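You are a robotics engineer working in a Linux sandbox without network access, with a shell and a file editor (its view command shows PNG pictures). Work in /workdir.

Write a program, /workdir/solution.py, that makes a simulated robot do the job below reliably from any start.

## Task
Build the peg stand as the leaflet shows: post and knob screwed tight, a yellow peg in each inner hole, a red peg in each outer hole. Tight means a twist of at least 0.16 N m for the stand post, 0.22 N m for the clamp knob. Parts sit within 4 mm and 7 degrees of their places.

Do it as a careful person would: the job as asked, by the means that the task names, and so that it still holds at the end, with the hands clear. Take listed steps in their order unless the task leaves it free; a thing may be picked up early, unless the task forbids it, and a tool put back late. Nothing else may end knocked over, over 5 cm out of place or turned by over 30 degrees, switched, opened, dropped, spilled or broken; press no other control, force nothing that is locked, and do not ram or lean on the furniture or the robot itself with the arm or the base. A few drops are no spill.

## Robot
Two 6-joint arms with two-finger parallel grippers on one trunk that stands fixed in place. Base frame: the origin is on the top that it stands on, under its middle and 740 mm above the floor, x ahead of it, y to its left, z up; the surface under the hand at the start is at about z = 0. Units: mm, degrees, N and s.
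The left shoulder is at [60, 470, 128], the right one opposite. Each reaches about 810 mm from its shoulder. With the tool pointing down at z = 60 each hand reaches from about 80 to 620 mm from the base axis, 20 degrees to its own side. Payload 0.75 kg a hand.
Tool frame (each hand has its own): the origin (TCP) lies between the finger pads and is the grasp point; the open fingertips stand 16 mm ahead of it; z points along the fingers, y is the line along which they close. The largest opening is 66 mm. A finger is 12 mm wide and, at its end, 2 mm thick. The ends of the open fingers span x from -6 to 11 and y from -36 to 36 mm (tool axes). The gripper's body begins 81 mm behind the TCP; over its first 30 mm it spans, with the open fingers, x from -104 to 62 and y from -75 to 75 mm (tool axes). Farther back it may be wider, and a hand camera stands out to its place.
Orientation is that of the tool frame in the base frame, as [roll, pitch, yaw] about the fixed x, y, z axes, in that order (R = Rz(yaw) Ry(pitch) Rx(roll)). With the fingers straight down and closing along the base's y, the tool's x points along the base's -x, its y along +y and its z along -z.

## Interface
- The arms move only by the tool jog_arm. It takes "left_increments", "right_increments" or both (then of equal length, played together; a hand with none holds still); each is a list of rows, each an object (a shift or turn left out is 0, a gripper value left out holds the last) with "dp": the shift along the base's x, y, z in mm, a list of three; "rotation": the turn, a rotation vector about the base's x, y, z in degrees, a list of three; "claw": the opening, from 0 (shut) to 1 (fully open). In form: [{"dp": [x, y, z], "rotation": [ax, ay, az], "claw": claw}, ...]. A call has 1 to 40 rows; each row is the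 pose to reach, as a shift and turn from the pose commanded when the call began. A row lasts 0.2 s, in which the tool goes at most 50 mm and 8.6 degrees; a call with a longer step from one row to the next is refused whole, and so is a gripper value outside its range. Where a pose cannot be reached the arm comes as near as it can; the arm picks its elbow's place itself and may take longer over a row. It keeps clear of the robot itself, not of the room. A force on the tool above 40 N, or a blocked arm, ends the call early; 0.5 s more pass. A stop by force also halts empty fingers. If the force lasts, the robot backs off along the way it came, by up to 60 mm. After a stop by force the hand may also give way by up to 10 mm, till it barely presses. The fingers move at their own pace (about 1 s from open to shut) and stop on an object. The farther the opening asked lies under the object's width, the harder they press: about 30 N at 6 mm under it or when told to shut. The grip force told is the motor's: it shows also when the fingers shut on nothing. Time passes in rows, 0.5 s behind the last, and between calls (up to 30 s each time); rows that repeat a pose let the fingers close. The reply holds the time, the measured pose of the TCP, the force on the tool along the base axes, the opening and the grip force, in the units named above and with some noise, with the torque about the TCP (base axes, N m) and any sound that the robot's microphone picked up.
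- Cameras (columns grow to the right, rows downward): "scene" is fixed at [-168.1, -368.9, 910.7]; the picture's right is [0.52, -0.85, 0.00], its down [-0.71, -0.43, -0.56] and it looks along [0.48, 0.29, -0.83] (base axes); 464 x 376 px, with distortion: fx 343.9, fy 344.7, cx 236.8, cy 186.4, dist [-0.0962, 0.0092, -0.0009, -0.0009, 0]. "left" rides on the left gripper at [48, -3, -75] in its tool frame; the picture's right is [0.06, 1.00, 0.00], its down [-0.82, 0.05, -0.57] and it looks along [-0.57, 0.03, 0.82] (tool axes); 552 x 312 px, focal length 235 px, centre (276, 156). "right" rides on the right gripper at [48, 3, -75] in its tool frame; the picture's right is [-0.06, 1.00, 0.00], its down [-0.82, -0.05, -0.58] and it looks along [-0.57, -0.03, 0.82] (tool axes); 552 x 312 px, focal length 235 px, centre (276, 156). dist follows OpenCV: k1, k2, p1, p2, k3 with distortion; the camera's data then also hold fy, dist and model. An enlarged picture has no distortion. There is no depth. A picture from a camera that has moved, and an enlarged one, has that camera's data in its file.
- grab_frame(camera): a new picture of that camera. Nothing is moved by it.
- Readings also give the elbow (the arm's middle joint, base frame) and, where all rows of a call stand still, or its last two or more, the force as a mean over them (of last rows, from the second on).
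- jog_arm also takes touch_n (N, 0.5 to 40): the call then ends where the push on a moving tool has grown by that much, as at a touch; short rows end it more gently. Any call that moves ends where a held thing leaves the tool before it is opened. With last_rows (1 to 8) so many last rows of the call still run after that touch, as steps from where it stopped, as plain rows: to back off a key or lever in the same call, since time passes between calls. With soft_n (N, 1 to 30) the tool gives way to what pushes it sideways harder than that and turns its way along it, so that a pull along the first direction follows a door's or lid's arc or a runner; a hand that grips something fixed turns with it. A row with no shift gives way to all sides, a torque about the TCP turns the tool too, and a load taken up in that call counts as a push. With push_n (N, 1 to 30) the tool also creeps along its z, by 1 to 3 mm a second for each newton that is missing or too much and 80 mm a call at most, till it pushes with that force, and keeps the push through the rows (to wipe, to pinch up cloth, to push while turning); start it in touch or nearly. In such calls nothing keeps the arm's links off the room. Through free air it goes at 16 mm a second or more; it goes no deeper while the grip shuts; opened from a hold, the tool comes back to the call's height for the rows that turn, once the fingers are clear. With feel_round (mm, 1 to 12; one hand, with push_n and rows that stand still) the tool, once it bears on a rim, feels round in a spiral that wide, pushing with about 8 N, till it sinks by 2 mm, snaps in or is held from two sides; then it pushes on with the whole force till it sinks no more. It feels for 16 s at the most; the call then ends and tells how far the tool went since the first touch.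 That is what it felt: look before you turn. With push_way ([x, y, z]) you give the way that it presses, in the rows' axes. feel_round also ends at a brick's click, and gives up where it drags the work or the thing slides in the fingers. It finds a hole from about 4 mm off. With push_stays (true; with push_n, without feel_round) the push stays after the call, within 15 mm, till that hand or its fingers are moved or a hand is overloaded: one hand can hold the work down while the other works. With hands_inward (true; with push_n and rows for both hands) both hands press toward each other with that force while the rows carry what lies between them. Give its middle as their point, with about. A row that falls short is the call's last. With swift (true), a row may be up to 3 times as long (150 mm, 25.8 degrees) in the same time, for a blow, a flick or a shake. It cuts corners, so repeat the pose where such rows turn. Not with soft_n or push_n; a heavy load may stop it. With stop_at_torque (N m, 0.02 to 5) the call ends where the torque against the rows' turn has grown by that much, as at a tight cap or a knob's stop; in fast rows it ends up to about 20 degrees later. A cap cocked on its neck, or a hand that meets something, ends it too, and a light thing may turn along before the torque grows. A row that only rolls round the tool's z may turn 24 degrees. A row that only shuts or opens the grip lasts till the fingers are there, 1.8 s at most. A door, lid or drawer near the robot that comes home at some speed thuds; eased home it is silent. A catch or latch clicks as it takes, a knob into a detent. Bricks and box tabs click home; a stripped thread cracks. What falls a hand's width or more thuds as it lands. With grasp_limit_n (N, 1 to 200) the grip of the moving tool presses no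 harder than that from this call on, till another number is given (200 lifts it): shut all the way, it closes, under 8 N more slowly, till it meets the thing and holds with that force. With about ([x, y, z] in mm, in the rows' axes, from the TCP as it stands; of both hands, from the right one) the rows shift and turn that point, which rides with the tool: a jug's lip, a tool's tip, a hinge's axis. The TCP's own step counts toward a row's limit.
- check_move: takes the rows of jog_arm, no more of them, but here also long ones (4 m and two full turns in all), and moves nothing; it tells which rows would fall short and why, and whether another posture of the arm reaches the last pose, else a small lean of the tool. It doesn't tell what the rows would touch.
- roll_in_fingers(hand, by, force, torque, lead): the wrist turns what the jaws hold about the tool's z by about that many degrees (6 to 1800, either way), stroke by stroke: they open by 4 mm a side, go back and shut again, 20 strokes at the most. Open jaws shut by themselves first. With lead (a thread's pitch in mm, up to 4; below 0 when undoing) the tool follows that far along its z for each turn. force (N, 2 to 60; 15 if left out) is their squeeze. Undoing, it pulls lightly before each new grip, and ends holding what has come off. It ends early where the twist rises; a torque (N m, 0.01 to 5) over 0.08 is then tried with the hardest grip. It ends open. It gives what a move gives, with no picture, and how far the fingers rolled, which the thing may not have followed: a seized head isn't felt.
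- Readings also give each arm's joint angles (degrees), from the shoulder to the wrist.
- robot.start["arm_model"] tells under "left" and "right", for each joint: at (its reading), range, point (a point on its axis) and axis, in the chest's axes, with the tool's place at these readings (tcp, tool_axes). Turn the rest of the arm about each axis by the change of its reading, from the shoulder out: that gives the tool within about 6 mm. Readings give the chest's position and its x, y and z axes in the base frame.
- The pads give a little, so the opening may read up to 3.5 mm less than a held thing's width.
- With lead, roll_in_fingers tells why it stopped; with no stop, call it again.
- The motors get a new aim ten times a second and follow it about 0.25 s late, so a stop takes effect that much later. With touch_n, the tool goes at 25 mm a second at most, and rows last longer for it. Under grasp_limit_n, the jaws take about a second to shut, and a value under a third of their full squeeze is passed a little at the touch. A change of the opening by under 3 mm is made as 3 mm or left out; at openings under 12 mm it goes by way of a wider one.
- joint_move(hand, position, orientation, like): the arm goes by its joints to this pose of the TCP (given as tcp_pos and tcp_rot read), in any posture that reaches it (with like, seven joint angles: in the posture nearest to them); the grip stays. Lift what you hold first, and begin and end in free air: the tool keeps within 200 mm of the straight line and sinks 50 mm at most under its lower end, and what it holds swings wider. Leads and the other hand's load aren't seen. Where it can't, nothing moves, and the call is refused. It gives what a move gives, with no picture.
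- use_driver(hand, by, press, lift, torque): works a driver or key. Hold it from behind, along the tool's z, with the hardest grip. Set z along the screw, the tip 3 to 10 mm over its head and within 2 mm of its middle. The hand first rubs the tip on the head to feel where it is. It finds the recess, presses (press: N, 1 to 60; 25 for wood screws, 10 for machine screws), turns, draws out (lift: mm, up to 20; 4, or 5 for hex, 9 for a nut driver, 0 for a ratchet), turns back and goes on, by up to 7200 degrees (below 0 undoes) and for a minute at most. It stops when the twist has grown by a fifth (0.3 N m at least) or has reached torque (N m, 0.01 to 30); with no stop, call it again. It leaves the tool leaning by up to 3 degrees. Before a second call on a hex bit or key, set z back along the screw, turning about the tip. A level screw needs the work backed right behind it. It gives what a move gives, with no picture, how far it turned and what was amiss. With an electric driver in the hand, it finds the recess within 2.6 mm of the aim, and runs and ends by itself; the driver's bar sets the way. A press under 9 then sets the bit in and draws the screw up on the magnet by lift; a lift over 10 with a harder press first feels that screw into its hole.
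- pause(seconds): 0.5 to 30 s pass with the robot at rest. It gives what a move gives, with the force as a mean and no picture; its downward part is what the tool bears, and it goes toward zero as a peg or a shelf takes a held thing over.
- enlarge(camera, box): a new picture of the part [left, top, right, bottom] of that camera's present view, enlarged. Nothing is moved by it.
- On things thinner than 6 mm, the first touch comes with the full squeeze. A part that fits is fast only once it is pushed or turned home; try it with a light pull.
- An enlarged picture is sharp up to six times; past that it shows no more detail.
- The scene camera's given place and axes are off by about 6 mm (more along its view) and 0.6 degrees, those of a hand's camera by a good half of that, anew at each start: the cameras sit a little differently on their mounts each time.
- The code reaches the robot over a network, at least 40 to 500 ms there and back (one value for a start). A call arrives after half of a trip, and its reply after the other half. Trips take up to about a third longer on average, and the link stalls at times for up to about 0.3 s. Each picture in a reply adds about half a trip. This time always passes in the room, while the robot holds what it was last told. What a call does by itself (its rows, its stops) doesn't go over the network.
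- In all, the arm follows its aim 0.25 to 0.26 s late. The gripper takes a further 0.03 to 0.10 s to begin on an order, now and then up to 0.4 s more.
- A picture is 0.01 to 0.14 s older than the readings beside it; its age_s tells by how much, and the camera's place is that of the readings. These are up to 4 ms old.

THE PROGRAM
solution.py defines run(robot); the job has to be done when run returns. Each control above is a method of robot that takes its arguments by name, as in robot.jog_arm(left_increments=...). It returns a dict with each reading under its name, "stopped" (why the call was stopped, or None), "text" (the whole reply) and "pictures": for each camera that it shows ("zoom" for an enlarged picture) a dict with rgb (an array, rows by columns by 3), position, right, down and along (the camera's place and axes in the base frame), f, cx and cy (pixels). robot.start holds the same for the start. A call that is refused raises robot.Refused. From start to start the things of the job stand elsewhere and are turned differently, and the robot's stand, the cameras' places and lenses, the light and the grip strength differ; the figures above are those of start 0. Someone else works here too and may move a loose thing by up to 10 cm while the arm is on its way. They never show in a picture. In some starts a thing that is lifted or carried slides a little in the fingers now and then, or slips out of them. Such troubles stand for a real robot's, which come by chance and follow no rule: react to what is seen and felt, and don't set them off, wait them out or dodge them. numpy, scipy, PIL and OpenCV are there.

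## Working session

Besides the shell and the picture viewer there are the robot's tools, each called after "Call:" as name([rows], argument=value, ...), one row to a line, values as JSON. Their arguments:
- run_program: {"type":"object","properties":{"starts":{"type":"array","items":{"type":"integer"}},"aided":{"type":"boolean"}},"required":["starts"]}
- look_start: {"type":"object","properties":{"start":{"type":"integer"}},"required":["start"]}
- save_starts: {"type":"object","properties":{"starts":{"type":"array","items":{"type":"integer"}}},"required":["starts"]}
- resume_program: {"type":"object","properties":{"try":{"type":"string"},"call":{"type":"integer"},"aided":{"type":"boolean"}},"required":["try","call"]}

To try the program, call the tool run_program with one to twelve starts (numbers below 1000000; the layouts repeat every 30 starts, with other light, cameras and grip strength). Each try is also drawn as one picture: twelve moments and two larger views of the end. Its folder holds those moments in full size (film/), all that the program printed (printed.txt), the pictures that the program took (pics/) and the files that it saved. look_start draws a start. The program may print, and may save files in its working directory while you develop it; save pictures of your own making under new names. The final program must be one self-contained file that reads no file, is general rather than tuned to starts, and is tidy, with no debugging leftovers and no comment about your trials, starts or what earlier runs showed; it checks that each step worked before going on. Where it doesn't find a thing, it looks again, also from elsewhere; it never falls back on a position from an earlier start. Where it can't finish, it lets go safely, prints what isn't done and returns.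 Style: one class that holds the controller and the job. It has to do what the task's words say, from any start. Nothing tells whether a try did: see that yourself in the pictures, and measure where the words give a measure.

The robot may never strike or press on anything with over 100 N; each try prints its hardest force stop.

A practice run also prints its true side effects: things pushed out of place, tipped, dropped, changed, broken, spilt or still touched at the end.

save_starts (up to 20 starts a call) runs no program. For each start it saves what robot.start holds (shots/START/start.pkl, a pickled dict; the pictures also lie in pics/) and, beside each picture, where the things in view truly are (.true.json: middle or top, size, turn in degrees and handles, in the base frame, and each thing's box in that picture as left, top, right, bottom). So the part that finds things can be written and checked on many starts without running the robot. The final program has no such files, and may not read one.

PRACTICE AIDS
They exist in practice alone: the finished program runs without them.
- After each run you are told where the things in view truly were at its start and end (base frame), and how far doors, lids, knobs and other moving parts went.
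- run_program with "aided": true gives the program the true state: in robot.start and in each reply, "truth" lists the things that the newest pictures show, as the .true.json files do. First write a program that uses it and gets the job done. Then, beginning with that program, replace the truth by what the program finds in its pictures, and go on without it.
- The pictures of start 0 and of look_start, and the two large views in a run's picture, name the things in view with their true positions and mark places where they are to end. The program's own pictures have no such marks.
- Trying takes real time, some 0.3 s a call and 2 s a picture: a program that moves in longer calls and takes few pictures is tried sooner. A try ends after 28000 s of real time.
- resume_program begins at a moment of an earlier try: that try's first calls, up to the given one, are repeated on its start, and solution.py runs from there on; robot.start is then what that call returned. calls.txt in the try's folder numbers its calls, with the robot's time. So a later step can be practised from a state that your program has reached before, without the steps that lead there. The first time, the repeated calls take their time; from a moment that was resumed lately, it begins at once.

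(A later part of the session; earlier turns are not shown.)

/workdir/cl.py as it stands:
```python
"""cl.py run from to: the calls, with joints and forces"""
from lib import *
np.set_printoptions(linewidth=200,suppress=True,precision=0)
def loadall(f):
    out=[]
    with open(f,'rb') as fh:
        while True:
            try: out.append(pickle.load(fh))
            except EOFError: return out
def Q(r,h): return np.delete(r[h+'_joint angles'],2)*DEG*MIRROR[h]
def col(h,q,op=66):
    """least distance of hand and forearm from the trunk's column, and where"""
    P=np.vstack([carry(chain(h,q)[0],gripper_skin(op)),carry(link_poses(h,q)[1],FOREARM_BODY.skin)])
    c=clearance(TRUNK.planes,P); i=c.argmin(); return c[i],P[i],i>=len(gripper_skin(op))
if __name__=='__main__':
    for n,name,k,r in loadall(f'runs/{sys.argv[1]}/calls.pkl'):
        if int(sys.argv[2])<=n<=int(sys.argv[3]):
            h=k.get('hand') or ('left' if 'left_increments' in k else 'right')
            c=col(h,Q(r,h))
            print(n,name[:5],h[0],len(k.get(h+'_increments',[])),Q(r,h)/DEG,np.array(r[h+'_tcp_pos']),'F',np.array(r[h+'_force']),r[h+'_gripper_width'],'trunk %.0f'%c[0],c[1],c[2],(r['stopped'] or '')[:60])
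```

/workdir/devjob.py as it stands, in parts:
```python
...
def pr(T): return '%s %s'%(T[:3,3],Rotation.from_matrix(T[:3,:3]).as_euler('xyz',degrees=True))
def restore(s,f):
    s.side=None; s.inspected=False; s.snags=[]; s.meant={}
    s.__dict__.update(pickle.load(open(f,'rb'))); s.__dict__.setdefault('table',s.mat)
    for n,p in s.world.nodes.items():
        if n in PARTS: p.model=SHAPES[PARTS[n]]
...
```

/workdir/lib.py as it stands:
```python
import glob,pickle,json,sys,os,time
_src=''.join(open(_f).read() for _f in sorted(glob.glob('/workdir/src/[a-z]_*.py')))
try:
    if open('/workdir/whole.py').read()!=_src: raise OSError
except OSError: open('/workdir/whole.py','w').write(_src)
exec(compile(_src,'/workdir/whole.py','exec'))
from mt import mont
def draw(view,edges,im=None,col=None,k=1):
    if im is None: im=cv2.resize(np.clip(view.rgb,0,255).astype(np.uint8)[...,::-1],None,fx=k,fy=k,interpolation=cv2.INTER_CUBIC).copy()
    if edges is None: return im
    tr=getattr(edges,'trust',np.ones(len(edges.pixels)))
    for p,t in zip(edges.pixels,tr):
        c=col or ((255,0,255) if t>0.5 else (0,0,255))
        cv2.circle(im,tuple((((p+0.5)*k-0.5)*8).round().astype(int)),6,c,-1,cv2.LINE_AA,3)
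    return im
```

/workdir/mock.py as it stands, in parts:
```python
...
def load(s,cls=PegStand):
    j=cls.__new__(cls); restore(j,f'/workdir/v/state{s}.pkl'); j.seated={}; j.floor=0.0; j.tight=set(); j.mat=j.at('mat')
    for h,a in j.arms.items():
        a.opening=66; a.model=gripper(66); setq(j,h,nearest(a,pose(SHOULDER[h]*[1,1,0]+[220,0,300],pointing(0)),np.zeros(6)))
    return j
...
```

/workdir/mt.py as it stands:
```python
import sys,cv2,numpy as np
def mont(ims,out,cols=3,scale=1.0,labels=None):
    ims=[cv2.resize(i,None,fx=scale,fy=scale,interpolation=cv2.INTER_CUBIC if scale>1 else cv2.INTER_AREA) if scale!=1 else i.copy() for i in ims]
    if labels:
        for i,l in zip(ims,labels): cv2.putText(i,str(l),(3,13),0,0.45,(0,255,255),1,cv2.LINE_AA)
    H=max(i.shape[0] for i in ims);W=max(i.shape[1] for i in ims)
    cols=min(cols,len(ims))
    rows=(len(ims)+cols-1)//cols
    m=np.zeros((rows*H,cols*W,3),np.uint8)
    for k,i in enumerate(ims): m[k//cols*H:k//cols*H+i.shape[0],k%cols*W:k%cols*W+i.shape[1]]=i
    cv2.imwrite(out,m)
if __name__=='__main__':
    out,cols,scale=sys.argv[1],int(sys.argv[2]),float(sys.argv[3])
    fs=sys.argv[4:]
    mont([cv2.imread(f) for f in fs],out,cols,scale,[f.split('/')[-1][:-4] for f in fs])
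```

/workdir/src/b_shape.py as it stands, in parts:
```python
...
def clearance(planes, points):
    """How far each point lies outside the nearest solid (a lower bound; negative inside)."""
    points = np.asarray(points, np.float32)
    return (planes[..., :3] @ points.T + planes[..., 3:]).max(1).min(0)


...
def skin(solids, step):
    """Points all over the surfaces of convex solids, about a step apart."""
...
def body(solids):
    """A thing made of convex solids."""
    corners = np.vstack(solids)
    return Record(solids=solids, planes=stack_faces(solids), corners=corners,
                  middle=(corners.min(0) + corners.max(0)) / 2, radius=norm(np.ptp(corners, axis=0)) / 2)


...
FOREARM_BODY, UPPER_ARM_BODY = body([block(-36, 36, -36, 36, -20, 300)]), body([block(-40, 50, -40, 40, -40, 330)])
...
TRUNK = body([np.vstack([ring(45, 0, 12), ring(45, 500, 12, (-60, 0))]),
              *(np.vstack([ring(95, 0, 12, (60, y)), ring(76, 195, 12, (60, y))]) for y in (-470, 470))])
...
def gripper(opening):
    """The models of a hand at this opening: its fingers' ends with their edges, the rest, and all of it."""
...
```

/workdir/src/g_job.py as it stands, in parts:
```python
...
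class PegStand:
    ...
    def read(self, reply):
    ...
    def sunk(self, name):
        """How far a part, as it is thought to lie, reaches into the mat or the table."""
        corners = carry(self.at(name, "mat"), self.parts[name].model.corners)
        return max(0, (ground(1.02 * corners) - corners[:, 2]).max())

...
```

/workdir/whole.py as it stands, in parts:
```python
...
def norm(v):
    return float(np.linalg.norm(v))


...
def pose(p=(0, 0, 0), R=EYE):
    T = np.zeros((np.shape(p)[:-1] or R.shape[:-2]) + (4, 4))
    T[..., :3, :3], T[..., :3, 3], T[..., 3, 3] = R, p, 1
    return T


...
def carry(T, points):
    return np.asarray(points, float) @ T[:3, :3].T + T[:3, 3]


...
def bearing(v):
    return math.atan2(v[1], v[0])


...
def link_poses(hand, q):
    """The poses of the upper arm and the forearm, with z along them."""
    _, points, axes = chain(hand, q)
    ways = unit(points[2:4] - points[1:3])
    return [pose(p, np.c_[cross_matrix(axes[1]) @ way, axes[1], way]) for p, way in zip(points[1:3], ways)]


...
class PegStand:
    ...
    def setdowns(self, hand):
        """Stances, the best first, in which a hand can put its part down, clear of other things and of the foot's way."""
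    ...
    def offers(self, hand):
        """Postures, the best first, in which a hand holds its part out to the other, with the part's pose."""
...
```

```bash
cd /workdir; ./lg 041_start109 440 486 | grep "knob true\|roll" | cut -c1-70; ./lg 041_start88 259 286 200 | grep "see \|jaws"; python cl.py 041_start88 280 301; python mt.py v/m.png 3 0.9 runs/041_start88/o/{0250,0261,0272,0281,0283,0287}.jpg
```

```text
[441 740s] roll l -150 twist -0.06 F [3.8 -8. 5.1] open 47.6
[442 740s] knob true [244. 73. 282.] tilt 0 yaw 5 err [-2.8 -0.9 0.1] 
[446 750s] roll l 150 twist 0.01 F [1.9 -6.9 5.2] open 30.4
[448 754s] roll l -149 twist 0.01 F [5.4 -11.8 6.7] open 48.0
[449 754s] knob true [244. 73. 281.] tilt 0 yaw 71 err [-2.8 -1. 0.2] 
[453 767s] roll l 149 twist 0.02 F [2. -3.8 4.5] open 31.2
[455 771s] roll l -150 twist -0.07 F [-2.7 4.7 -4.6] open 48.0
[456 771s] knob true [244. 73. 279.] tilt 0 yaw 132 err [-2.8 -1.1 1.1
[460 781s] roll l 150 twist 0.02 F [3.4 -6.5 6.4] open 30.4
[462 786s] roll l -150 twist -0.03 F [-0.5 0.9 -1.7] open 47.6
[463 786s] knob true [244. 73. 278.] tilt 0 yaw -169 err [-2.7 -1. 1.1
[466 791s] roll l -61 twist 0.32 F [-0.2 0.6 0.9] open 29.6
[469 795s] roll l -2 twist -0.00 F [-2.3 1.9 -4.7] open 47.6
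[470 795s] knob true [244. 73. 278.] tilt 0 yaw 108 err [-2.8 -0.5 0.1
[474 800s] roll l 4 twist 0.06 F [3.2 -6. 8.] open 29.6
[475 801s] roll l 10 twist 0.34 F [2.7 -7.4 8.2] open 29.6
[485 820s] knob true [244. 73. 278.] tilt 0 yaw 106 err [-4.3 1.1 -0.7
[259 412s] see l f235 chi 1 arm3:77 arm4:17 mat [71]
[260 414s] jaws l 0 -> 10.4 33.3
[261 414s] see l f235 chi 1 arm3:77 arm4:16 mat [76]
[270 438s] see l f235 chi 0 arm4:15 mat []
[271 439s] jaws l 0 -> 10.4 33.2
[272 439s] see l f235 chi 8 arm4:71 mat []
[273 441s] jaws r 43.0 -> 42.8 0.1
[281 450s] see r f518 chi 6 arm4:70 mat []
[283 453s] see r f452 chi 11 arm4:74 mat []
[284 454s] jaws l 0 -> 10.4 33.1
280 joint r 0 [ 59.  17. 126.  13. -68. 138.] [362. -51. 208.] F [1. 0. 4.] 42.8 trunk 107 [ 143. -315.  297.] True 
282 jog_a r 10 [ 67.  44.  96.  36. -99.  97.] [377.  -9. 196.] F [ -4. -10.   4.] 42.4 trunk 145 [ 175. -288.  294.] True 
284 jog_a l 1 [-52.  39.  99.  -7. -76.  63.] [457.   5. 197.] F [-4.  8.  3.] 10.4 trunk 129 [152. 296. 316.] True 
285 jog_a l 4 [-52.  36. 100.  -8. -72.  64.] [460.   4. 205.] F [  8.  -5. -15.] 10.4 trunk 128 [147. 301. 323.] True 
286 jog_a r 5 [  71.   46.  100.   38. -104.   99.] [348. -14. 168.] F [2. 1. 2.] 42.8 trunk 122 [143. -80.  61.] False 
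289 jog_a l 1 [-53.  35. 100.  -8. -72.  64.] [451.   0. 222.] F [ 3. -3. -4.] 10.4 trunk 128 [162. 303. 315.] True 
290 jog_a l 4 [-52.  32.  99.  -8. -68.  65.] [455.   2. 243.] F [  1.   2. -11.] 10.4 trunk 126 [162. 305. 318.] True 
291 jog_a r 6 [  72.   47.  102.   42. -104.  102.] [340. -20. 150.] F [ 8. 10.  9.] 42.8 trunk 109 [148. -34.   6.] False 
294 jog_a l 1 [-52.  31.  99.  -8. -68.  65.] [452.   0. 254.] F [ 0.  0. -5.] 10.4 trunk 126 [159. 307. 321.] True 
295 jog_a l 4 [-52.  28.  98.  -8. -64.  65.] [450.  -1. 285.] F [-1.  1. -7.] 10.4 trunk 129 [163. 303. 320.] True 
296 jog_a r 6 [  72.   47.  102.   42. -106.  103.] [338. -24. 153.] F [-0. -2.  0.] 42.8 trunk 108 [147. -35.   7.] False stopped in row 6 (right hand): the force on the tool passed 
299 jog_a l 1 [-52.  28.  98.  -8. -64.  65.] [451.  -1. 285.] F [-0.  0.  0.] 10.4 trunk 128 [163. 303. 320.] True 
300 jog_a l 4 [-53.  24.  96.  -8. -59.  65.] [448.   0. 326.] F [-1.  1. -6.] 10.4 trunk 132 [161. 305. 327.] True 
301 jog_a r 6 [  72.   46.  103.   43. -105.  105.] [338. -28. 153.] F [21. 10. 21.] 42.8 trunk 105 [143. -37.  11.] False 
```

View /workdir/v/m.png

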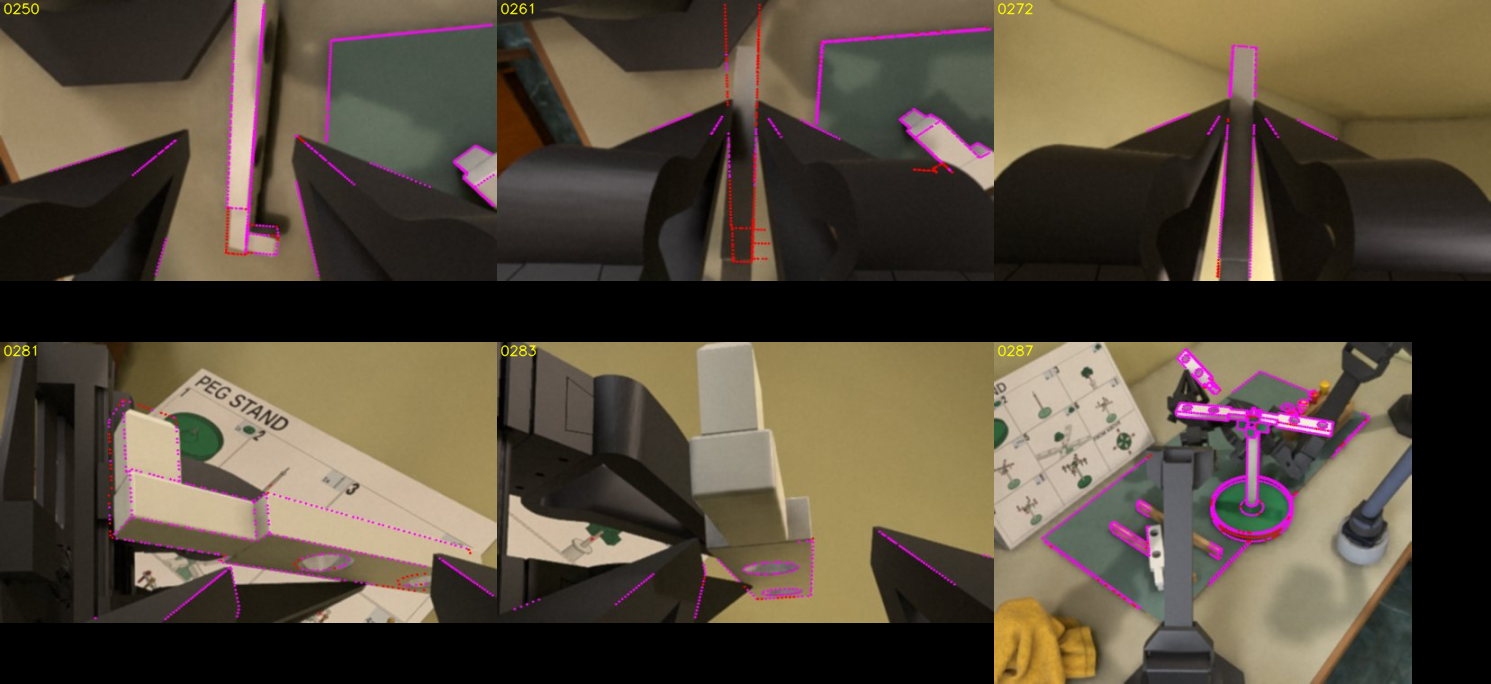

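```bash
cd /workdir; cat mock.py; grep -n "TRUNK" -A6 src/b_shape.py | head -30; grep -n "def gripper" -A32 src/b_shape.py | head -60; grep checkpoint runs/041_start88/log.txt | tr '\n' ' '; grep -h "robot's body" runs/04[01]*/log.txt runs/038*/log.txt | cut -c1-150 | wc -l; grep -l "robot's body" runs/04[01]*/log.txt runs/038*/log.txt
```

```text
from rp import *
from devjob import restore,pr
import lib
cv2.setNumThreads(1); np.set_printoptions(precision=1)
def load(s,cls=PegStand):
    j=cls.__new__(cls); restore(j,f'/workdir/v/state{s}.pkl'); j.seated={}; j.floor=0.0; j.tight=set(); j.mat=j.at('mat')
    for h,a in j.arms.items():
        a.opening=66; a.model=gripper(66); setq(j,h,nearest(a,pose(SHOULDER[h]*[1,1,0]+[220,0,300],pointing(0)),np.zeros(6)))
    return j
def setq(j,h,q):
    a=j.arms[h]; a.q=np.array(q); a.effects=joint_effects(h,a.q); a.residue=np.eye(4); a.told=chain(h,a.q)[0]
def footat(j,h,D,ymin=-80):
    c=[(x,y) for x in (-115,-100,-85) for y in range(ymin,111,5)]
    d=lambda p,h:norm((carry(j.mat,[*p,0])-SHOULDER[h])[:2])
    p=min(c,key=lambda p:(max(0,d(p,h)-D)/10)**2+d(p,other_hand(h))/200-p[0]/100); j.parts['foot'].T=pose([*p,8]); return p,round(d(p,'left')),round(d(p,'right'))
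def seatit(j,n,so,S=np.eye(4)):
    j.parts[n].parent=so.on; j.parts[n].T=so.T@S; j.seated[n]=so
def desc(j,p):
    t=angle_between(p.hold.T[:3,2],-Z)/DEG
    return '%s%.1f(t%.0f w%.0f)'%(p.hand[0],p.cost,t,p.hold.width)
130:TRUNK = body([np.vstack([ring(45, 0, 12), ring(45, 500, 12, (-60, 0))]),
131-              *(np.vstack([ring(95, 0, 12, (60, y)), ring(76, 195, 12, (60, y))]) for y in (-470, 470))])
132:TRUNK.skin = skin(TRUNK.solids, 20.0)
133-MAT_TOP, CELL = 8.0, 30.0
134-
135-# The workplace in the frame of the mat: what is fixed on the mat, what stands round it, and the walls.
136-MAT_SIZE, WALLS = np.array([170.5, 380.5]), np.array([[-1, 0, 0, 410], [0, 1, 0, 648], [0, -1, 0, 690]])
137-MAT = shape((-1, 0.3, 0.3), blocks=[block(*np.outer(MAT_SIZE, (-1, 1)).flat, 0, MAT_TOP - 0.5)], slack=1.5)
138-RAILS = [shape(WOOD, blocks=[block(-150, 69.5, y - 5, y + 5, MAT_TOP, 29.5)], slack=1.0) for y in (202, 278.5)]
154:def gripper(opening):
155-    """The models of a hand at this opening: its fingers' ends with their edges, the rest, and all of it."""
156-    tip, middle, root = ((-3.0, 7.0), (-0.1, 1.55)), ((-24, 19), (5.8, 28.5)), ((-28, 26), (3, 40))
157-    fingers = [taper(opening, side, {-44: middle, 16: tip}) for side in (1, -1)]
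158-    tips = [shape(BLACK, blocks=[finger]) for finger in fingers]
159-    for model in tips:
160-        shown = model.points[:, 2] > -25
161-        model.points, model.ways = model.points[shown], model.ways[shown]
162-    roots = [taper(opening, side, {-81: root, -42: (middle[0], root[1])}) for side in (1, -1)]
163-    ends = [taper(opening, side, {-44: middle, 16: ((-4.0, 9.0), tip[1])}) for side in (1, -1)]
164-    return Record(tips=tips, ends=body(ends), bulk=body(roots + PALM), fingers=body(fingers + roots),
165-                  body=body(fingers + roots + PALM))
166-
167-
168-@functools.lru_cache(maxsize=None)
169:def gripper_skin(opening):
170-    return skin(gripper(opening).body.solids, 10.0)
171-
172-
173-def ground(points):
174-    """The height of the mat or the table under points in the mat's frame."""
175-    return MAT_TOP * (np.abs(points[..., :2]) < MAT_SIZE).all(-1)
176-
177-
178-def cloud(points):
179-    """Points sorted into cells, so that the far ones can be passed over."""
180-    cells = np.floor(points / CELL).astype(int)
181-    _, first, cell = np.unique(cells @ [1, 1000, 1000000], return_index=True, return_inverse=True)
182-    return Record(points=points, cell=cell, centres=(cells[first] + 0.5) * CELL)
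183-
184-
185-def gap_to(planes, T, obstacles, limit):
186-    """The clearance, up to a limit, between solids at T and a cloud."""
187-    back = inverse(T)
188-    near = clearance(planes, carry(back, obstacles.centres)) < limit + 0.87 * CELL
189-    if not near.any():
190-        return limit
191-    return min(limit, float(clearance(planes, carry(back, obstacles.points[near[obstacles.cell]])).min()))
[27 38s] checkpoint 01 call 27 [87 126s] checkpoint 02 call 87 [150 244s] checkpoint 03 call 150 [182 293s] checkpoint 04 call 182 [212 339s] checkpoint 05 call 212 [245 392s] checkpoint 06 call 245 [288 457s] checkpoint 07 call 288 [293 465s] checkpoint 08 call 293 [298 473s] checkpoint 09 call 298 [303 481s] checkpoint 10 call 303 [328 526s] checkpoint 11 call 328 [333 534s] checkpoint 12 call 333 [337 540s] checkpoint 13 call 337 [341 546s] checkpoint 14 call 341 [345 553s] checkpoint 15 call 345 [362 576s] checkpoint 16 call 362 [365 584s] checkpoint 17 call 365 5
runs/041_start88/log.txt
runs/038_start77/log.txt
```

```bash
cd /workdir; sed -n 112,129p src/b_shape.py; grep -h "robot's body" runs/038_start77/log.txt | cut -c1-200; cat > t28.py <<'E'
from mock import *
import pickle
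lib.note=lambda *a:0
def calls(run):
    out={}
    with open(f'runs/{run}/calls.pkl','rb') as f:
        while True:
            try: n,name,k,r=pickle.load(f); out[n]=(name,k,r)
            except EOFError: return out
if __name__=='__main__':
    C=calls('041_start88')
    for n in (249,251,253,256):
        r=C[n][2]; T=pose(r['left_tcp_pos'],Rotation.from_euler('xyz',r['left_tcp_rot'],degrees=True).as_matrix())
        m=gripper(36); P=carry(inverse(T),TRUNK.skin); c=clearance(m.body.planes,P); q=np.delete(r['left_joint angles'],2)*DEG*MIRROR['left']
        print(n,pr(T),c.min(),P[c.argmin()],TRUNK.skin[c.argmin()],clearance(FOREARM_BODY.planes,carry(inverse(link_poses('left',q)[1]),TRUNK.skin)).min())
    j=PegStand.__new__(PegStand); restore(j,'runs/041_start88/ck_07.pkl')
    print('hold',pr(j.at('left','arm 4')), 'planned',pr(j.arms['left'].hold.T))
    t=time.time(); print('setdowns',len(list(itertools.islice(j.setdowns('left'),40))),time.time()-t)
    print('offers',len(list(itertools.islice(j.offers('left'),150))))
    j=PegStand.__new__(PegStand); restore(j,'runs/041_start88/ck_06.pkl'); print(pr(j.at('arm 4','mat')),j.sunk('arm 4'))
E
OMP_NUM_THREADS=1 python t28.py; ./lg 041_start88 303 328 150 | grep -v "yaws\|see s\|jaws\|see [lr]" | cut -c1-150; grep -n "RESTS" -A12 src/f_find.py | head -40
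```

```text
                 blocks=[carry(Q, block(-29, 29, -8.5, 8.5, 0, 22)) for Q in QUARTERS[:2]],
                 pockets=[carry(Q, block(11.8, 25.4, -5.4, 5.4, 4, 22)) for Q in QUARTERS]),
    "knob": shape(GREEN, [(24.2, 0.2), (24.2, 4.1), (15.9, 4.1), (15.9, 19.6)], circles=[(4.2, 19.6), (4.2, 0.2)]),
    "arm": shape(WHITE, circles=[(8.9, z, x, 0) for z in (-0.3, -11.6) for x in (63, 115)],
                 blocks=[block(33, 133, -13.5, 13.5, -11.6, -0.3), block(0, 33, -7.4, 7.4, -11.6, -0.3),
                         block(0, 12.9, -5.1, 5.1, -29.6, -11.6)]),
    "red": shape(RED, PEG_HEAD, PEG_CLIP),
    "yellow": shape(YELLOW, PEG_HEAD, PEG_CLIP),
}
for _model in SHAPES.values():
    _model.skin = np.vstack([skin(_model.solids, max(5.0, _model.radius / 16)), _model.points[::5]])

PALM = [block(-36, 36, -75, 75, -135, -81), block(-104, -36, -28, 28, -135, -81), block(30, 62, -16, 16, -112, -66),
        block(-36, 36, -36, 36, -235, -135)]
FINGERTIP = np.array([2.0, 0.0, 16.0])
HAND_EXTREMES = np.array([(0, -75, -76, 1), (0, 75, -76, 1), (-104, 0, -76, 1), (62, 0, -61, 1), (2, 0, 16.5, 1)])
FOREARM_BODY, UPPER_ARM_BODY = body([block(-36, 36, -36, 36, -20, 300)]), body([block(-40, 50, -40, 40, -40, 330)])
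FOREARM_BODY.skin = skin(FOREARM_BODY.solids, 15.0)
[787 1327s]   <jog_arm> None right hand out of reach, approached as far as the arm can: row 6 (row 6: the arm would meet the robot's body; short by 11.0 mm and 2.0 degrees) | hardest press of base, tr
249 [157.7 343.   79.2] [-160.9   -8.1   83. ] 29.184471 [ 65.2 -96.1 -66.8] [ 95.5 402.2 182. ] 108.14574
251 [149.4 355.6  47.2] [-164.6   -5.5   84.1] 9.521835 [ 44.4 -84.5 -72.1] [ 91.  397.2 143. ] 77.176895
253 [145.5 356.8  37. ] [-164.7   -5.6   83.8] 8.5096855 [ 44.5 -83.4 -83.1] [ 91.  397.2 143. ] 70.46335
256 [145.5 356.8  36.9] [-164.7   -5.6   83.8] 8.5194435 [ 44.5 -83.4 -83.2] [ 91.  397.2 143. ] 70.44851
hold [ 76.8 -20.2  -8.4] [-88.7   1.1 -57.4] planned [ 85.6 -10.6  -6. ] [-90.   0. -10.]
setdowns 0 1.6195628643035889
offers 113
[-226.8  268.1   22.8] [-71.1   2.2  82.9] 0
[303 481s] STEP fit_part ('arm',)
[311 495s] travel r park [-7.1 -23.6 100.1 -2. 102.9 -7.2] calls 8 miss 2.7 cpu 0.1
[312 500s] <jog_arm> None the left forearm leant on something, up to 9 N
[313 504s] travel l regrip [-52.2 31.2 103.3 -8.8 -60.6 -146.1] calls 2 miss 6.3 cpu 0.1
[314 504s] arm 4 true [458. -4. 177.] tilt 62 yaw -67 err [-0.4 -1.1 0.] dtilt 0.5
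[314 504s] PICK arm 4 right cost 0.1 w 27 T [102.6 0. -6.9] tilt 100
[316 509s] travel r pick [29. 36.2 49.9 50.6 78.9 -33.] calls 1 miss 7.8 cpu 0.1
[317 509s] arm 4 true [459. -4. 177.] tilt 62 yaw -67 err [-1.8 0.3 0.2] dtilt 0.1
[318 511s] glide r [-6.8 24. -21.2] err [0.1 -2.1 0.] [0.2 0.2 -0.1] F [1.4 0.2 3.8] 
[319 511s] arm 4 true [459. -4. 177.] tilt 62 yaw -67 err [-1. 0.5 0.7] dtilt 0.2
[320 513s] glide r [-4. 17. -11.8] err [5. -4.1 2.6] [0.1 -0.1 -0.4] F [-10.9 -8.6 -0.6] 
[321 514s] glide r [-2.1 6.7 -4.9] err [-0.3 -0. 1.8] [0. -0.1 0.1] F [-10.4 -9.1 -0.5] 
[323 522s] TROUBLE the arm 4 is not rightly between the fingers ['fit_part', 'regrip', 'pick', 'pick', 'grip']
[325 524s] glide l [0. 0. 30.] err [0.8 -0.7 -20.3] [1.8 1.5 -0.1] F [3.2 -2.2 -14.1] 
[326 526s] glide r [7.9 -31.8 22.9] err [-15.5 16.6 -21.2] [-1.1 0.8 2.5] F [6. 7. 3.7] 
[328 526s] STEP fit_part ('arm',)
[328 526s] TROUBLE no way to change the grip on the arm 4 ['fit_part', 'regrip', 'change_of_grip']
47:RESTS = {"foot": [(EYE, 24, 1)], "post": [(LYING, 21, 360), (EYE, 207, 1)],
48-         "hub": [(EYE, 24, 90), (OVER, 34, 90), (LYING @ hinge(Z, 45 * DEG), 34, 360)],
49-         "knob": [(EYE, 16, 1), (OVER, 26, 1), (hinge(Y, 115 * DEG), 26, 360)],
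50-         "arm": [(hinge(X, k * DEG), 28, 360) for k in (0, 45, 90, 180, -90, -45)],
51-         **{colour: [(EYE, 76, 1), (hinge(Y, 85 * DEG), 17, 360)] for colour in ("red", "yellow")}}
52-
53-
54-def colour_maps(view):
55-    """How strongly (0 to 1) each pixel has each of the parts' colours, and which pixels show the table's top."""
56-    free = np.ones(view.rgb.shape[:2], np.float32)
57-    for model, place in [(LEAFLET, pose()), *(screen[1:] for screen in view.robot)]:
58-        for solid in model.solids:
59-            seen = carry(inverse(view.pose) @ place, solid)
--
92:    R, _, period = RESTS[kind][rest]
93-    wide = body([solid for solid in SHAPES[kind].solids if np.ptp(solid, axis=0)[:2].max() > 8])
94-    size, found = 2 * int(np.linalg.norm((wide.corners - wide.middle) @ R[:2].T, axis=1).max() / STEP) + 9, []
95-    for yaw in np.arange(0, period, min(15, 450 / wide.radius)) * DEG:
96-        T = pose(R=hinge(Z, yaw) @ R) @ pose(-wide.middle)
97-        inside = np.zeros((size, size), np.float32)
98-        for solid in wide.solids:
99-            fill_outline(inside, carry(T, solid)[:, 1::-1] / STEP + size // 2)
100-        inside = cv2.erode(inside, np.ones((2, 2)))
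101-        band = cv2.dilate(inside, np.ones((7, 7))) - cv2.dilate(inside, np.ones((3, 3)))
102-        found.append((T, inside / inside.sum() - band / band.sum()))
103-    return found
104-
--
154:    maps = {level: mosaic(views, COLOUR[kind], level, alike) for _, level, _ in RESTS[kind]}
155:    for rest, (_, level, _) in enumerate(RESTS[kind]):
156-        for T, template in templates(kind, rest):
157-            score = cv2.filter2D(maps[level], -1, template, borderType=cv2.BORDER_CONSTANT)
158-            for _ in range(3):
159-                cell = np.unravel_index(score.argmax(), score.shape)
160-                place = np.r_[np.array(cell) * STEP - FIELD, 0]
161-                guesses.append(Record(score=score[cell], rest=rest, T=shifted(T, place), place=place, upright=level > 50))
162-                cv2.circle(score, (int(cell[1]), int(cell[0])), 8, -1.0, -1)
163-    guesses = sorted((g for g in guesses if g.score > 0.12), key=lambda g: -g.score)
164-    for _ in range(6):
165-        if not guesses:
```

```bash
cd /workdir; cat > t29.py <<'E'
import re,sys,glob
for d in sorted(sum((glob.glob(f'runs/{r}_*') for r in sys.argv[1:]),[])):
    L=open(d+'/log.txt').read().split('\n'); cur=None; out=[]; y=None
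    for l in L:
        m=re.search(r'yaws foot (\S+) post (\S+) hub (\S+) knob (\S+)',l)
        if m:
            y=[float(v) for v in m.groups()]
            if cur: out.append('%s rel %d foot%+d tw %s'%(cur[0],(y[1]-y[0])%360,(y[0]-y0[0]+180)%360-180,' '.join(tw))); cur=None
        m=re.search(r"STEP screw \('(\w+)",l)
        if m:
            cur=m.group(1); tw=[]; y0=y; hard=False
            if cur=='knob' and y: out.append('pre %d'%((y[1]-y[0])%360))
        m=re.search(r'jaws l (\S+) -> \S+ (\S+)',l)
        if m: hard=m.group(1)=='0' and float(m.group(2))>23; shut=m.group(1)=='0'
        m=re.search(r'roll l (\S+) twist (\S+)',l)
        if m and cur and shut and (hard or float(m.group(2))>0.1): tw.append(('' if hard else 's')+m.group(2)[1:])
    print(d[5:],' | '.join(out),'| end',y and (y[1]-y[0])%360)
E
python t29.py 040 041; cat > t30.py <<'E'
import re,sys,glob,numpy as np
g=[]
for d in sorted(sum((glob.glob(f'runs/{r}_*') for r in sys.argv[1:]),[])):
    L=open(d+'/log.txt').read().split('\n'); pick=False
    for l in L:
        if 'PICK' in l: pick=l
        m=re.search(r'glide . \[.*?\] err \[(.*?)\]',l)
        if m: e=np.array(m.group(1).split(),float)
        if pick and re.search(r'jaws . 0 ->',l):
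            g.append(np.linalg.norm(e))
            if g[-1]>3.5: print(d[5:],l[:40],e,pick[10:50])
            pick=False
print(len(g),np.percentile(g,[50,90,99]))
E
python t30.py 038 040 041
```

```text
040_start65 p rel 205 foot+0 tw s.34 .57 | pre 205 | k rel 205 foot+0 tw s.30 .47 | end 206.0
040_start67 p rel 105 foot+0 tw s.22 .27 | pre 106 | k rel 105 foot+0 tw s.18 .30 .29 0.02 .05 .12 .35 | end 104.0
040_start69 p rel 215 foot+0 tw s.27 s.31 | pre 215 | k rel 215 foot+0 tw s.31 s.27 s.40 | end 215.0
040_start74 p rel 331 foot+0 tw s.23 .44 | pre 331 | k rel 331 foot+0 tw s.30 .37 | end 331.0
040_start77 p rel 321 foot+0 tw s.23 .24 .30 | pre 320 | k rel 319 foot+0 tw s.28 .30 .34 | end 319.0
040_start79 p rel 214 foot+1 tw s.29 .36 | end 217.0
040_start81 p rel 246 foot+0 tw s.28 .36 | pre 246 | k rel 246 foot-1 tw s.22 .35 | end 248.0
040_start82 p rel 271 foot+0 tw s.34 .42 | pre 271 | k rel 271 foot+0 tw .29 .43 | end 272.0
040_start83 p rel 135 foot+0 tw s.21 .24 .31 | pre 135 | k rel 131 foot+0 tw s.13 .49 | end 130.0
040_start86 p rel 222 foot+0 tw s.16 .28 | pre 223 | k rel 215 foot-1 tw s.23 .30 .50 | end 216.0
040_start87 p rel 345 foot+0 tw s.25 .61 | pre 345 | k rel 346 foot-2 tw .32 .47 | end 345.0
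040_start89 p rel 23 foot+0 tw s.27 .60 | pre 24 | k rel 26 foot+0 tw s.23 .37 | end 26.0
041_start107 p rel 345 foot+0 tw s.21 .44 | pre 345 | k rel 345 foot-1 tw s.18 .25 .12 .34 | end 345.0
041_start109 p rel 214 foot+0 tw s.31 .26 .41 | pre 214 | k rel 219 foot+0 tw s.32 .06 .34 | end 220.0
041_start111 p rel 249 foot+1 tw s.26 .28 | pre 250 | k rel 247 foot+0 tw s.32 .48 | end 247.0
041_start112 p rel 272 foot+0 tw s.31 .32 | pre 272 | k rel 270 foot+0 tw s.23 .27 .34 | end 271.0
041_start63 p rel 316 foot+0 tw s.26 .31 | pre 316 | k rel 313 foot+0 tw s.16 .18 .34 | end 313.0
041_start66 p rel 277 foot+0 tw s.29 .56 | pre 278 | k rel 277 foot+0 tw s.26 .45 | end 279.0
041_start70 p rel 15 foot+0 tw s.26 .38 | pre 16 | k rel 15 foot+0 tw s.30 .42 | end 16.0
041_start78 p rel 238 foot+0 tw s.26 .34 | pre 238 | k rel 232 foot+0 tw .42 | end 232.0
041_start80 p rel 221 foot+0 tw s.28 .25 .34 | pre 221 | k rel 217 foot+0 tw s.21 .27 .29 .35 | end 217.0
041_start84 p rel 62 foot+0 tw s.30 .32 | pre 62 | k rel 60 foot+0 tw s.26 .34 | end 59.0
041_start85 p rel 291 foot+0 tw s.15 .26 .33 | pre 292 | k rel 283 foot+0 tw s.19 .31 .31 .38 | end 283.0
041_start88 p rel 242 foot+0 tw s.31 .36 | end 243.0
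038_start72 [202 433s]    jaws l 0 -> 10.5 24.2 [ 2.1 -1.   4.1]  PICK arm 4 left cost 5.1 w 11.3 T [ 44.
038_start76 [299 525s]    jaws l 0 -> 26.0 33.1 [ 1.1 -0.4  5.9]  PICK arm 2 left cost 1.2 w 27 T [44.   
038_start82 [239 431s]    jaws l 0 -> 0.0 23.0 [ 0.8 -0.7 20.7]  PICK arm 4 left cost 2.3 w 27 T [87.5  
038_start82 [251 450s]    jaws l 0 -> 0.0 25.7 [ 0.8 -2.2 17.2]  PICK arm 4 left cost 1.8 w 27 T [88.6  
038_start82 [262 463s]    jaws l 0 -> 0.0 25.0 [ 2.5 -2.5 17.5]  PICK arm 4 left cost 1.7 w 27 T [88.6  
038_start82 [274 482s]    jaws l 0 -> 0.0 24.3 [ 2.6 -2.7 20.9]  PICK arm 4 left cost 2.3 w 27 T [86.3  
038_start82 [286 501s]    jaws l 0 -> 0.0 24.4 [ 1.8 -2.2 17.7]  PICK arm 4 left cost 1.8 w 27 T [88.6  
038_start82 [297 514s]    jaws l 0 -> 0.0 26.3 [ 1.3 -2.3 17.8]  PICK arm 4 left cost 1.7 w 27 T [88.6  
041_start109 [206 362s]    jaws r 0 -> 25.6 33.6 [ 0.1  1.8 -3.5]  PICK arm 4 right cost 0.1 w 27 T [49.8 
041_start85 [154 277s]    jaws r 0 -> 16.3 32.8 [1.7 2.7 7.8]  PICK hub right cost 0.8 w 17 T [-26.6  
041_start88 [257 410s]    jaws l 0 -> 11.6 33.5 [ 2.1 -3.8 10.6]  PICK arm 4 left cost 0.0 w 11.3 T [ 85.
517 [ 1.1045361   1.61182839 16.41395089]
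```

```bash
cd /workdir; cat > t31.py <<'E'
from t28 import *
def show(run,a,b):
    C=calls(run); print(run)
    for n in range(a,b+1):
        if n not in C: continue
        name,k,r=C[n]; R=Rotation.from_euler('xyz',r['left_tcp_rot'],degrees=True).as_matrix()
        rows=k.get('left_increments'); 
        print(n,'R' if not rows else ('claw %.2f'%rows[0]['claw'] if 'claw' in rows[0] else 'rot %.1f n%d'%(np.dot(rows[-1]['rotation'],R[:,2]),len(rows))),'q6',r['left_joint angles'][6],'yaw %.1f'%(bearing(R[:,0])/DEG),'Mz %.2f'%(R[:,2]@r['left_wrist_torque']),r['left_wrist_torque'][:2],r['left_force'],r['left_gripper_width'],(r['stopped'] or '')[:230])
if __name__=='__main__':
    for a in sys.argv[1:]:
        run,x,y=a.split(':'); show(run,int(x),int(y))
E
python t31.py 041_start109:464:477 040_start67:448:467
```

```text
041_start109
464 rot 0.4 n3 q6 149.7 yaw -95.0 Mz -0.12 [0.07, -0.02] [-0.4, -0.9, 0.3] 47.6 
465 claw 0.00 q6 149.6 yaw -95.1 Mz -0.15 [-0.1, -0.06] [-2.1, 1.1, -0.2] 30.0 
466 rot -60.2 n25 q6 60.6 yaw 176.0 Mz 0.43 [-0.2, -0.02] [-0.2, 0.6, 0.9] 29.6 stopped in row 9 (left hand): the torque grew by the amount asked; the commanded pose is now the measured one
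467 R q6 61.2 yaw 176.6 Mz 0.35 [-0.22, 0.01] [-1.0, 2.8, -3.6] 29.6 
468 claw 0.72 q6 61.9 yaw 177.3 Mz 0.02 [0.04, 0.07] [0.7, 0.1, 0.5] 47.6 
469 rot 61.1 n3 q6 1.7 yaw 117.0 Mz -0.11 [-0.06, -0.02] [-2.3, 1.9, -4.7] 47.6 
471 rot -0.7 n3 q6 1.5 yaw 117.4 Mz 0.09 [0.03, 0.13] [6.6, -11.0, 6.1] 47.6 
472 rot 1.0 n3 q6 1.5 yaw 116.5 Mz -0.01 [-0.08, -0.1] [-4.2, 10.1, -7.2] 47.6 
473 claw 0.00 q6 1.5 yaw 116.6 Mz -0.00 [0.14, 0.25] [2.4, -0.9, 3.5] 30.4 
474 rot 6.0 n4 q6 -4.3 yaw 111.0 Mz -0.17 [0.13, -0.18] [3.2, -6.0, 8.0] 29.6 
475 rot 5.7 n4 q6 -9.8 yaw 105.5 Mz -0.45 [0.17, 0.08] [2.7, -7.4, 8.2] 29.6 
476 claw 0.72 q6 -10.4 yaw 104.9 Mz -0.13 [0.09, 0.09] [2.1, -6.1, 4.5] 47.6 
477 rot -0.7 n5 q6 -10.3 yaw 104.7 Mz 0.02 [-0.08, 0.0] [-5.6, 11.4, -9.3] 47.6 
040_start67
448 rot 0.3 n3 q6 150.0 yaw -91.1 Mz -0.12 [-0.05, -0.13] [-4.7, 8.3, -7.1] 47.9 
449 rot 1.3 n3 q6 148.9 yaw -92.0 Mz -0.02 [-0.07, 0.05] [-5.0, 9.4, -7.6] 47.9 
450 rot -1.6 n3 q6 149.9 yaw -91.2 Mz 0.10 [0.14, -0.04] [7.8, -11.1, 7.0] 47.9 
451 claw 0.00 q6 150.0 yaw -91.1 Mz 0.12 [-0.23, -0.12] [1.4, -1.7, 0.3] 31.0 
452 rot -59.5 n25 q6 -57.7 yaw 61.3 Mz 0.29 [-0.15, -0.17] [-4.7, 9.4, -3.0] 29.7 stopped in row 18 (left hand): the torque grew by the amount asked; the commanded pose is now the measured one
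453 R q6 -57.5 yaw 61.5 Mz 0.27 [-0.18, -0.14] [-4.7, 9.8, -2.9] 29.7 
454 claw 0.72 q6 -56.7 yaw 62.3 Mz 0.08 [0.11, 0.06] [2.5, -4.9, 4.0] 47.9 
455 rot -58.0 n3 q6 0.8 yaw 120.0 Mz 0.12 [-0.12, 0.03] [-1.5, 5.5, -6.5] 47.9 
457 rot -0.0 n3 q6 1.5 yaw 120.3 Mz 0.06 [0.11, 0.0] [6.8, -10.9, 6.6] 47.9 
458 claw 0.00 q6 1.5 yaw 120.5 Mz 0.05 [-0.15, -0.24] [3.0, -3.3, 0.0] 30.7 
459 rot 6.9 n4 q6 -3.8 yaw 115.1 Mz -0.41 [-0.07, 0.01] [-2.7, 4.3, -1.6] 30.7 
460 rot 5.4 n4 q6 -9.2 yaw 109.7 Mz -0.40 [-0.13, 0.04] [-1.0, 2.9, 0.1] 31.0 
461 rot 5.4 n4 q6 -15.2 yaw 103.7 Mz -0.09 [-0.06, -0.18] [-2.9, 7.4, -0.2] 30.7 
462 rot 6.0 n4 q6 -20.9 yaw 98.1 Mz -0.16 [-0.09, -0.18] [-3.6, 10.1, -3.7] 30.0 
463 rot 5.6 n4 q6 -26.4 yaw 92.6 Mz -0.23 [-0.12, -0.23] [3.2, -4.4, 0.3] 29.7 
464 rot 5.5 n4 q6 -31.8 yaw 87.3 Mz -0.46 [0.05, -0.1] [-0.6, 1.4, -0.3] 29.4 
465 claw 0.72 q6 -32.5 yaw 86.4 Mz -0.11 [0.1, -0.04] [0.3, -1.0, -0.2] 47.5 
466 rot -0.3 n5 q6 -32.3 yaw 86.1 Mz 0.04 [-0.04, -0.12] [-5.7, 12.2, -9.3] 47.5 
467 R q6 -32.3 yaw 86.1 Mz 0.02 [-0.11, -0.15] [-6.1, 11.0, -8.7] 47.5 
```

```bash
cd /workdir; ./lg 041_start63 533 592 150 | grep -v "yaws\|see s\|jaws\|see [lr]\|arm . true.*XX" | sed -E 's/arm . true.*\| //' | cut -c1-130
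```

```text
[533 938s] glide r [-0.6 1.1 -4.4] err [0.7 -0.1 -2.1] [-0.3 0.3 -0.1] F [-0.7 0.1 1.9] 
[534 940s] glide r [-0.4 0. -15.6] err [0.7 -1.5 0.7] [0.1 -0.1 -0.4] F [4. 11.3 6.2] push
[535 940s] yellow 2 true [307. -2. 293.] tilt 2 yaw -165 err [1.5 -2.5 0.8] dtilt -0.2
[535 940s] tip [-2.8 -0.4 50.7] lean [0.3 -0.4] sd [0.3 0.9 0.3]
[536 943s] glide r [-2.8 2.1 -52.2] err [0.3 -2.3 10.8] [1.1 -0.7 -0.] F [4.3 9.5 6.8] push
[537 943s] yellow 2 true [306. -1. 252.] tilt 2 yaw -164 err [0.8 -2.1 0.5] dtilt 0.1
[537 943s] tip [1.4 -1.3 10.3] lean [-1.7 1.3] sd [0.3 0.7 0.4]
[538 945s] glide r [-0.4 -0. -13.8] err [0.8 -1.8 9.3] [1.1 -0.6 -0.2] F [3.4 7.7 6.7] push
[539 945s] yellow 2 true [306. -2. 247.] tilt 2 yaw -164 err [1.3 -2.5 1.1] dtilt 1.1
[539 945s] tip [2.5 -2. 6.2] lean [-2.6 1.8] sd [0.3 0.7 0.4]
[541 948s] glide r [-31.3 -19.9 40.6] err [2.9 -0.6 1.4] [0.2 -0.2 -0.] F [1.5 -0.9 -4.9] 
[542 948s] yellow 2 true [306. -2. 248.] tilt 2 yaw -164 err [1.6 -3.8 0.2] dtilt 1.6
[542 948s] tip [1.8 -2.1 5.3] lean [-3.3 2.4] sd [0.4 0.8 0.4]
[542 948s] STEP press_home ('yellow 2',)
[543 954s] travel l park [4.4 -24.6 100.4 7.1 104.1 6.4] calls 1 miss 11.3 cpu 0.0
[546 962s] travel r approach [65.5 17.2 45.6 -7.7 91.5 23.2] calls 2 miss 14.6 cpu 0.0
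[549 967s] glide r [15.8 22.9 -44.] err [0.5 0.1 0.2] [0.3 -0. -0.3] F [1.1 1.2 3.1] 
[550 968s] glide r [-0.5 -0.1 -9.2] err [0.1 0.4 1.2] [0.2 0. -0.] F [6.6 11.5 7.5] 
[551 969s] glide r [0. 0. -7.1] err [-0.9 -2.4 3.1] [0.2 -0.2 0.2] F [4.7 8.3 10.1] push
[552 971s] glide r [0. 0. 20.] err [-0.5 -0.8 -1.3] [-0.3 0.1 0.2] F [-5.2 -11.5 -8.5] 
[553 972s] glide r [-10.9 -11.8 31.1] err [0.7 1.7 0.9] [0.2 -0.1 -0.] F [0.7 -0.5 -3.8] 
[555 977s] travel r watch [85.6 26.6 41.5 -46.9 102.8 73.8] calls 1 miss 13.0 cpu 0.0
[556 977s] yellow 2 true [308. 0. 246.] tilt 10 yaw -165 err [-0.2 -5.5 -0.8] dtilt -3.9
[556 977s] tip [2.2 -5.7 2.5] lean [-3.4 5.6] sd [1.3 0.6 0.6]
[561 989s] travel r watch [34.1 17.7 66. 57.6 90.9 -19.7] calls 4 miss 5.7 cpu 0.2
[562 989s] yellow 2 true [308. 0. 246.] tilt 10 yaw -165 err [-1.9 -6.3 -3.3] dtilt -8.7
[562 989s] tip [0. -0. 0.] lean [-0. -0.] sd [2.4 2.4 4.]
[565 995s] travel r watch [63. -7.5 89. -2.4 53.5 6.3] calls 2 miss 5.0 cpu 0.1
[566 995s] yellow 2 true [308. 0. 246.] tilt 10 yaw -165 err [-0.8 -5.4 -0.2] dtilt -2.6
[566 995s] tip [4.1 -5.9 3.2] lean [-4.8 6.8] sd [0.6 0.9 0.6]
[566 995s] TROUBLE the yellow 2 does not sit in its place ['press_home', 'review', 'check_seat']
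[568 995s] STEP fit_part ('yellow',)
[568 995s] PICK yellow 2 right cost 0.1 w 25 T [-4.8 0. 79.3] tilt 30
[571 1006s] travel r pick [71.4 8.8 66.1 -19.8 76.2 -140.] calls 2 miss 7.5 cpu 0.0
[572 1006s] yellow 2 true [308. 0. 246.] tilt 10 yaw -165 err [2.4 -3.4 -2.2] dtilt -0.1
[573 1009s] glide r [15.4 9.7 -31.] err [-1.7 0.6 1.7] [0.2 0.2 0.] F [3.5 8.8 4.3] 
[574 1009s] yellow 2 true [308. 0. 246.] tilt 10 yaw -165 err [2. -3.6 -1.8] dtilt -0.5
[575 1011s] glide r [11.5 7.3 -15.9] err [0.4 0.7 -1.3] [0. -0.4 -0.1] F [-2.1 -2.8 0.5] 
[577 1014s] glide r [0. 0. 10.] err [-1.5 2.1 -3.9] [-0.5 0.7 0.] F [-5.2 -10.3 -8.9] push
[578 1015s] glide r [1.5 -2.1 13.9] err [-1.2 1.6 0.4] [0.1 0.4 0.2] F [-0.9 0.5 -4.4] push
[579 1017s] glide r [0. 0. 40.] err [-1. 2.4 3.3] [0.6 -0.2 0.1] F [-4.3 -9.9 -7.6] 
[580 1017s] yellow 2 true [306. 4. 309.] tilt 9 yaw -164 err [1.2 -3.1 -0.3] dtilt 0.2
[580 1017s] picked, slip [0.6 0.5 -1.7] [0.4 -0.9 -0.2]
[580 1017s] INSERT yellow 2 right arm 1 0 cost 1.7
[583 1031s] travel r insert [69.4 2. 66.4 15.6 85.8 149.2] calls 3 miss 15.0 cpu 0.1
[584 1031s] yellow 2 true [160. -39. 322.] tilt 1 yaw -93 err [0.6 -1.5 -1.] dtilt -0.2
[588 1041s] travel l watch [-54.8 3.9 85.1 -49.1 71.1 105.9] calls 3 miss 11.3 cpu 0.1
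[589 1041s] yellow 2 true [160. -39. 322.] tilt 1 yaw -93 err [1.2 -1.4 0.5] dtilt 0.4
[589 1041s] tip [-1.2 2.5 79.3] lean [0.2 0.2] sd [0.6 0.8 0.3]
[589 1041s] TROUBLE the yellow 2 lies otherwise in the hand than planned ['fit_part', 'insert', 'insert', 'measure']
[592 1043s] STEP fit_part ('yellow',)
[592 1043s] INSERT yellow 2 right arm 1 0 cost 0.3
```

```bash
cd /workdir; cat > t32.py <<'E'
import re,sys,glob,numpy as np
for d in sorted(sum((glob.glob(f'runs/{r}_*') for r in sys.argv[1:]),[])):
    L=open(d+'/log.txt').read().split('\n'); out=[]; last=None; kind=None
    for l in L:
        m=re.search(r'((?:yellow|red) \d) true \[(.*?)\] tilt (\S+) yaw (\S+) err \[(.*?)\] dtilt (\S+)',l)
        if m: last=m
        m=re.search(r'tip \[(.*?)\] lean \[(.*?)\]',l)
        if m: tip=m
        m=re.search(r'STEP (\w+) \((.*)',l)
        if m:
            if kind and last: out.append('%s%d/%s/%.0f'%(kind,float(last.group(2).split()[2])-(243 if last.group(1)[0]=='y' else 241),last.group(3),np.linalg.norm(np.array(tip.group(2).split(),float))))
            kind='>' if m.group(1)=='press_home' else ' ' if m.group(1)=='fit_part' and re.search('yellow|red',l) else None
    print(d[5:],''.join(out))
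E
python t32.py 038 041; grep -n "PEG_HEAD\|PEG_CLIP" src/b_shape.py | head; ls runs/041_start63/film | tail -4
```

```text
038_start2  0/1/1 2/1/2 2/1/2 0/2/1 85/1/2 0/2/3 2/0/2 0/2/3 1/2/1
038_start60  1/1/2 0/1/2 2/3/2 0/2/2 5/2/2>5/4/4>1/5/2 3/0/3 1/2/3 1/3/2
038_start61  1/1/1 4/0/2>0/2/3 1/2/3 0/1/0 1/1/2 0/2/3 1/2/1 0/2/3
038_start64  2/2/4 4/2/3>3/3/3 0/2/0 2/2/2 7/2/3>4/3/4>1/4/2 5/2/4>0/1/1 0/1/2 1/2/2
038_start68  0/1/1 2/2/3 1/1/3 0/1/1 2/1/4 1/1/3 0/1/2 0/2/2
038_start71  2/1/2 0/1/2 0/3/2 0/2/2 7/2/4>3/2/1>0/4/1 6/1/3>1/3/4 3/3/3 0/3/2
038_start72  2/1/2 0/0/2 0/1/1 0/2/1 3/1/3 0/1/2 1/1/2 0/2/0
038_start73  1/2/3 3/2/3>0/1/1 0/2/1 0/3/2 4/1/4>1/3/1 4/2/4>2/2/3 0/2/2 1/2/1
038_start75  0/2/1 4/1/3>2/4/3 0/1/2 0/1/2 1/1/2 1/2/2 1/2/0 0/2/3
038_start76  2/0/3 0/2/2 0/1/2 0/1/1 2/1/3 0/1/2 0/2/2 1/2/2
038_start77  0/2/2 2/1/3 5/1/3>2/2/0 1/2/1 -136/1/1 -136/1/1 1/2/1 0/2/4 -143/1/4 -143/1/4 -143/1/4 -143/1/4
038_start82 
041_start107  2/1/2>0/2/1 3/2/4>0/1/1 0/1/1 0/2/2 1/2/2 2/0/2>0/1/0 0/2/1 1/2/2
041_start109  0/1/1 4/2/4>0/3/4 0/3/4 0/2/0 4/2/3>0/2/1 -195/0/1 0/1/2 0/2/2 86/0/2 0/2/1
041_start111  0/1/3 4/2/2>1/6/4 4/2/4>0/4/3 0/2/2 3/3/4>0/2/0 10/3/5>0/2/3 1/3/1 1/3/3
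041_start112  2/2/2>-1/2/1 3/1/5>0/1/2 0/2/1 0/3/2 2/1/3>0/2/1 2/2/3>0/1/1 1/2/2 3/2/0>0/2/2
041_start63  0/1/2 5/2/4>3/10/8 79/1/0 1/3/3>0/2/1 0/1/2 1/3/1 1/1/3 4/2/4>0/1/2 3/3/4>0/2/1 0/1/1
041_start66  1/1/3 3/1/3>0/1/1 0/2/2 0/1/1 -137/1/1 2/2/2 3/1/3>0/2/1 6/1/3>1/1/1 0/0/1
041_start70  1/1/2>0/1/0 1/1/1 0/2/2 1/2/1 4/1/3>0/2/1 3/1/3>0/2/2 0/2/1 0/1/3
041_start78  0/1/1 2/2/3>0/1/2 0/2/1 1/2/1 1/0/3 6/1/2>1/1/2 1/2/2 1/2/1
041_start80  1/1/1>0/2/1 0/1/2 0/2/2 1/1/1 3/1/3>0/2/1 0/1/2 0/1/1 0/1/1
041_start84  2/1/2>0/2/1 0/1/3 0/3/2 2/3/2>0/3/2 0/2/2 1/2/2 2/1/1>0/2/1 0/3/2
041_start85  1/1/2 6/2/4>0/4/3 0/3/3 0/2/2 5/3/4>0/2/1 2/1/3>0/2/2 0/2/1 1/0/1
041_start88 
102:PEG_HEAD = [(6.3, 45), (8.15, 50), (8.15, 61.4), (12.5, 61.4), (12.5, 72.2), (9.2, 76)]
103:PEG_CLIP = [block(-4.5, 4.5, -6.5, 6.5, 8.5, 46), block(-4.5, 4.5, -6.5, 6.5, 0, 8.5) * ([[1, 0.54, 1], [1, 1, 1]] * 4)]
118:    "red": shape(RED, PEG_HEAD, PEG_CLIP),
119:    "yellow": shape(YELLOW, PEG_HEAD, PEG_CLIP),
08_925s.png
09_1147s.png
10_1346s.png
11_1586s.png
```

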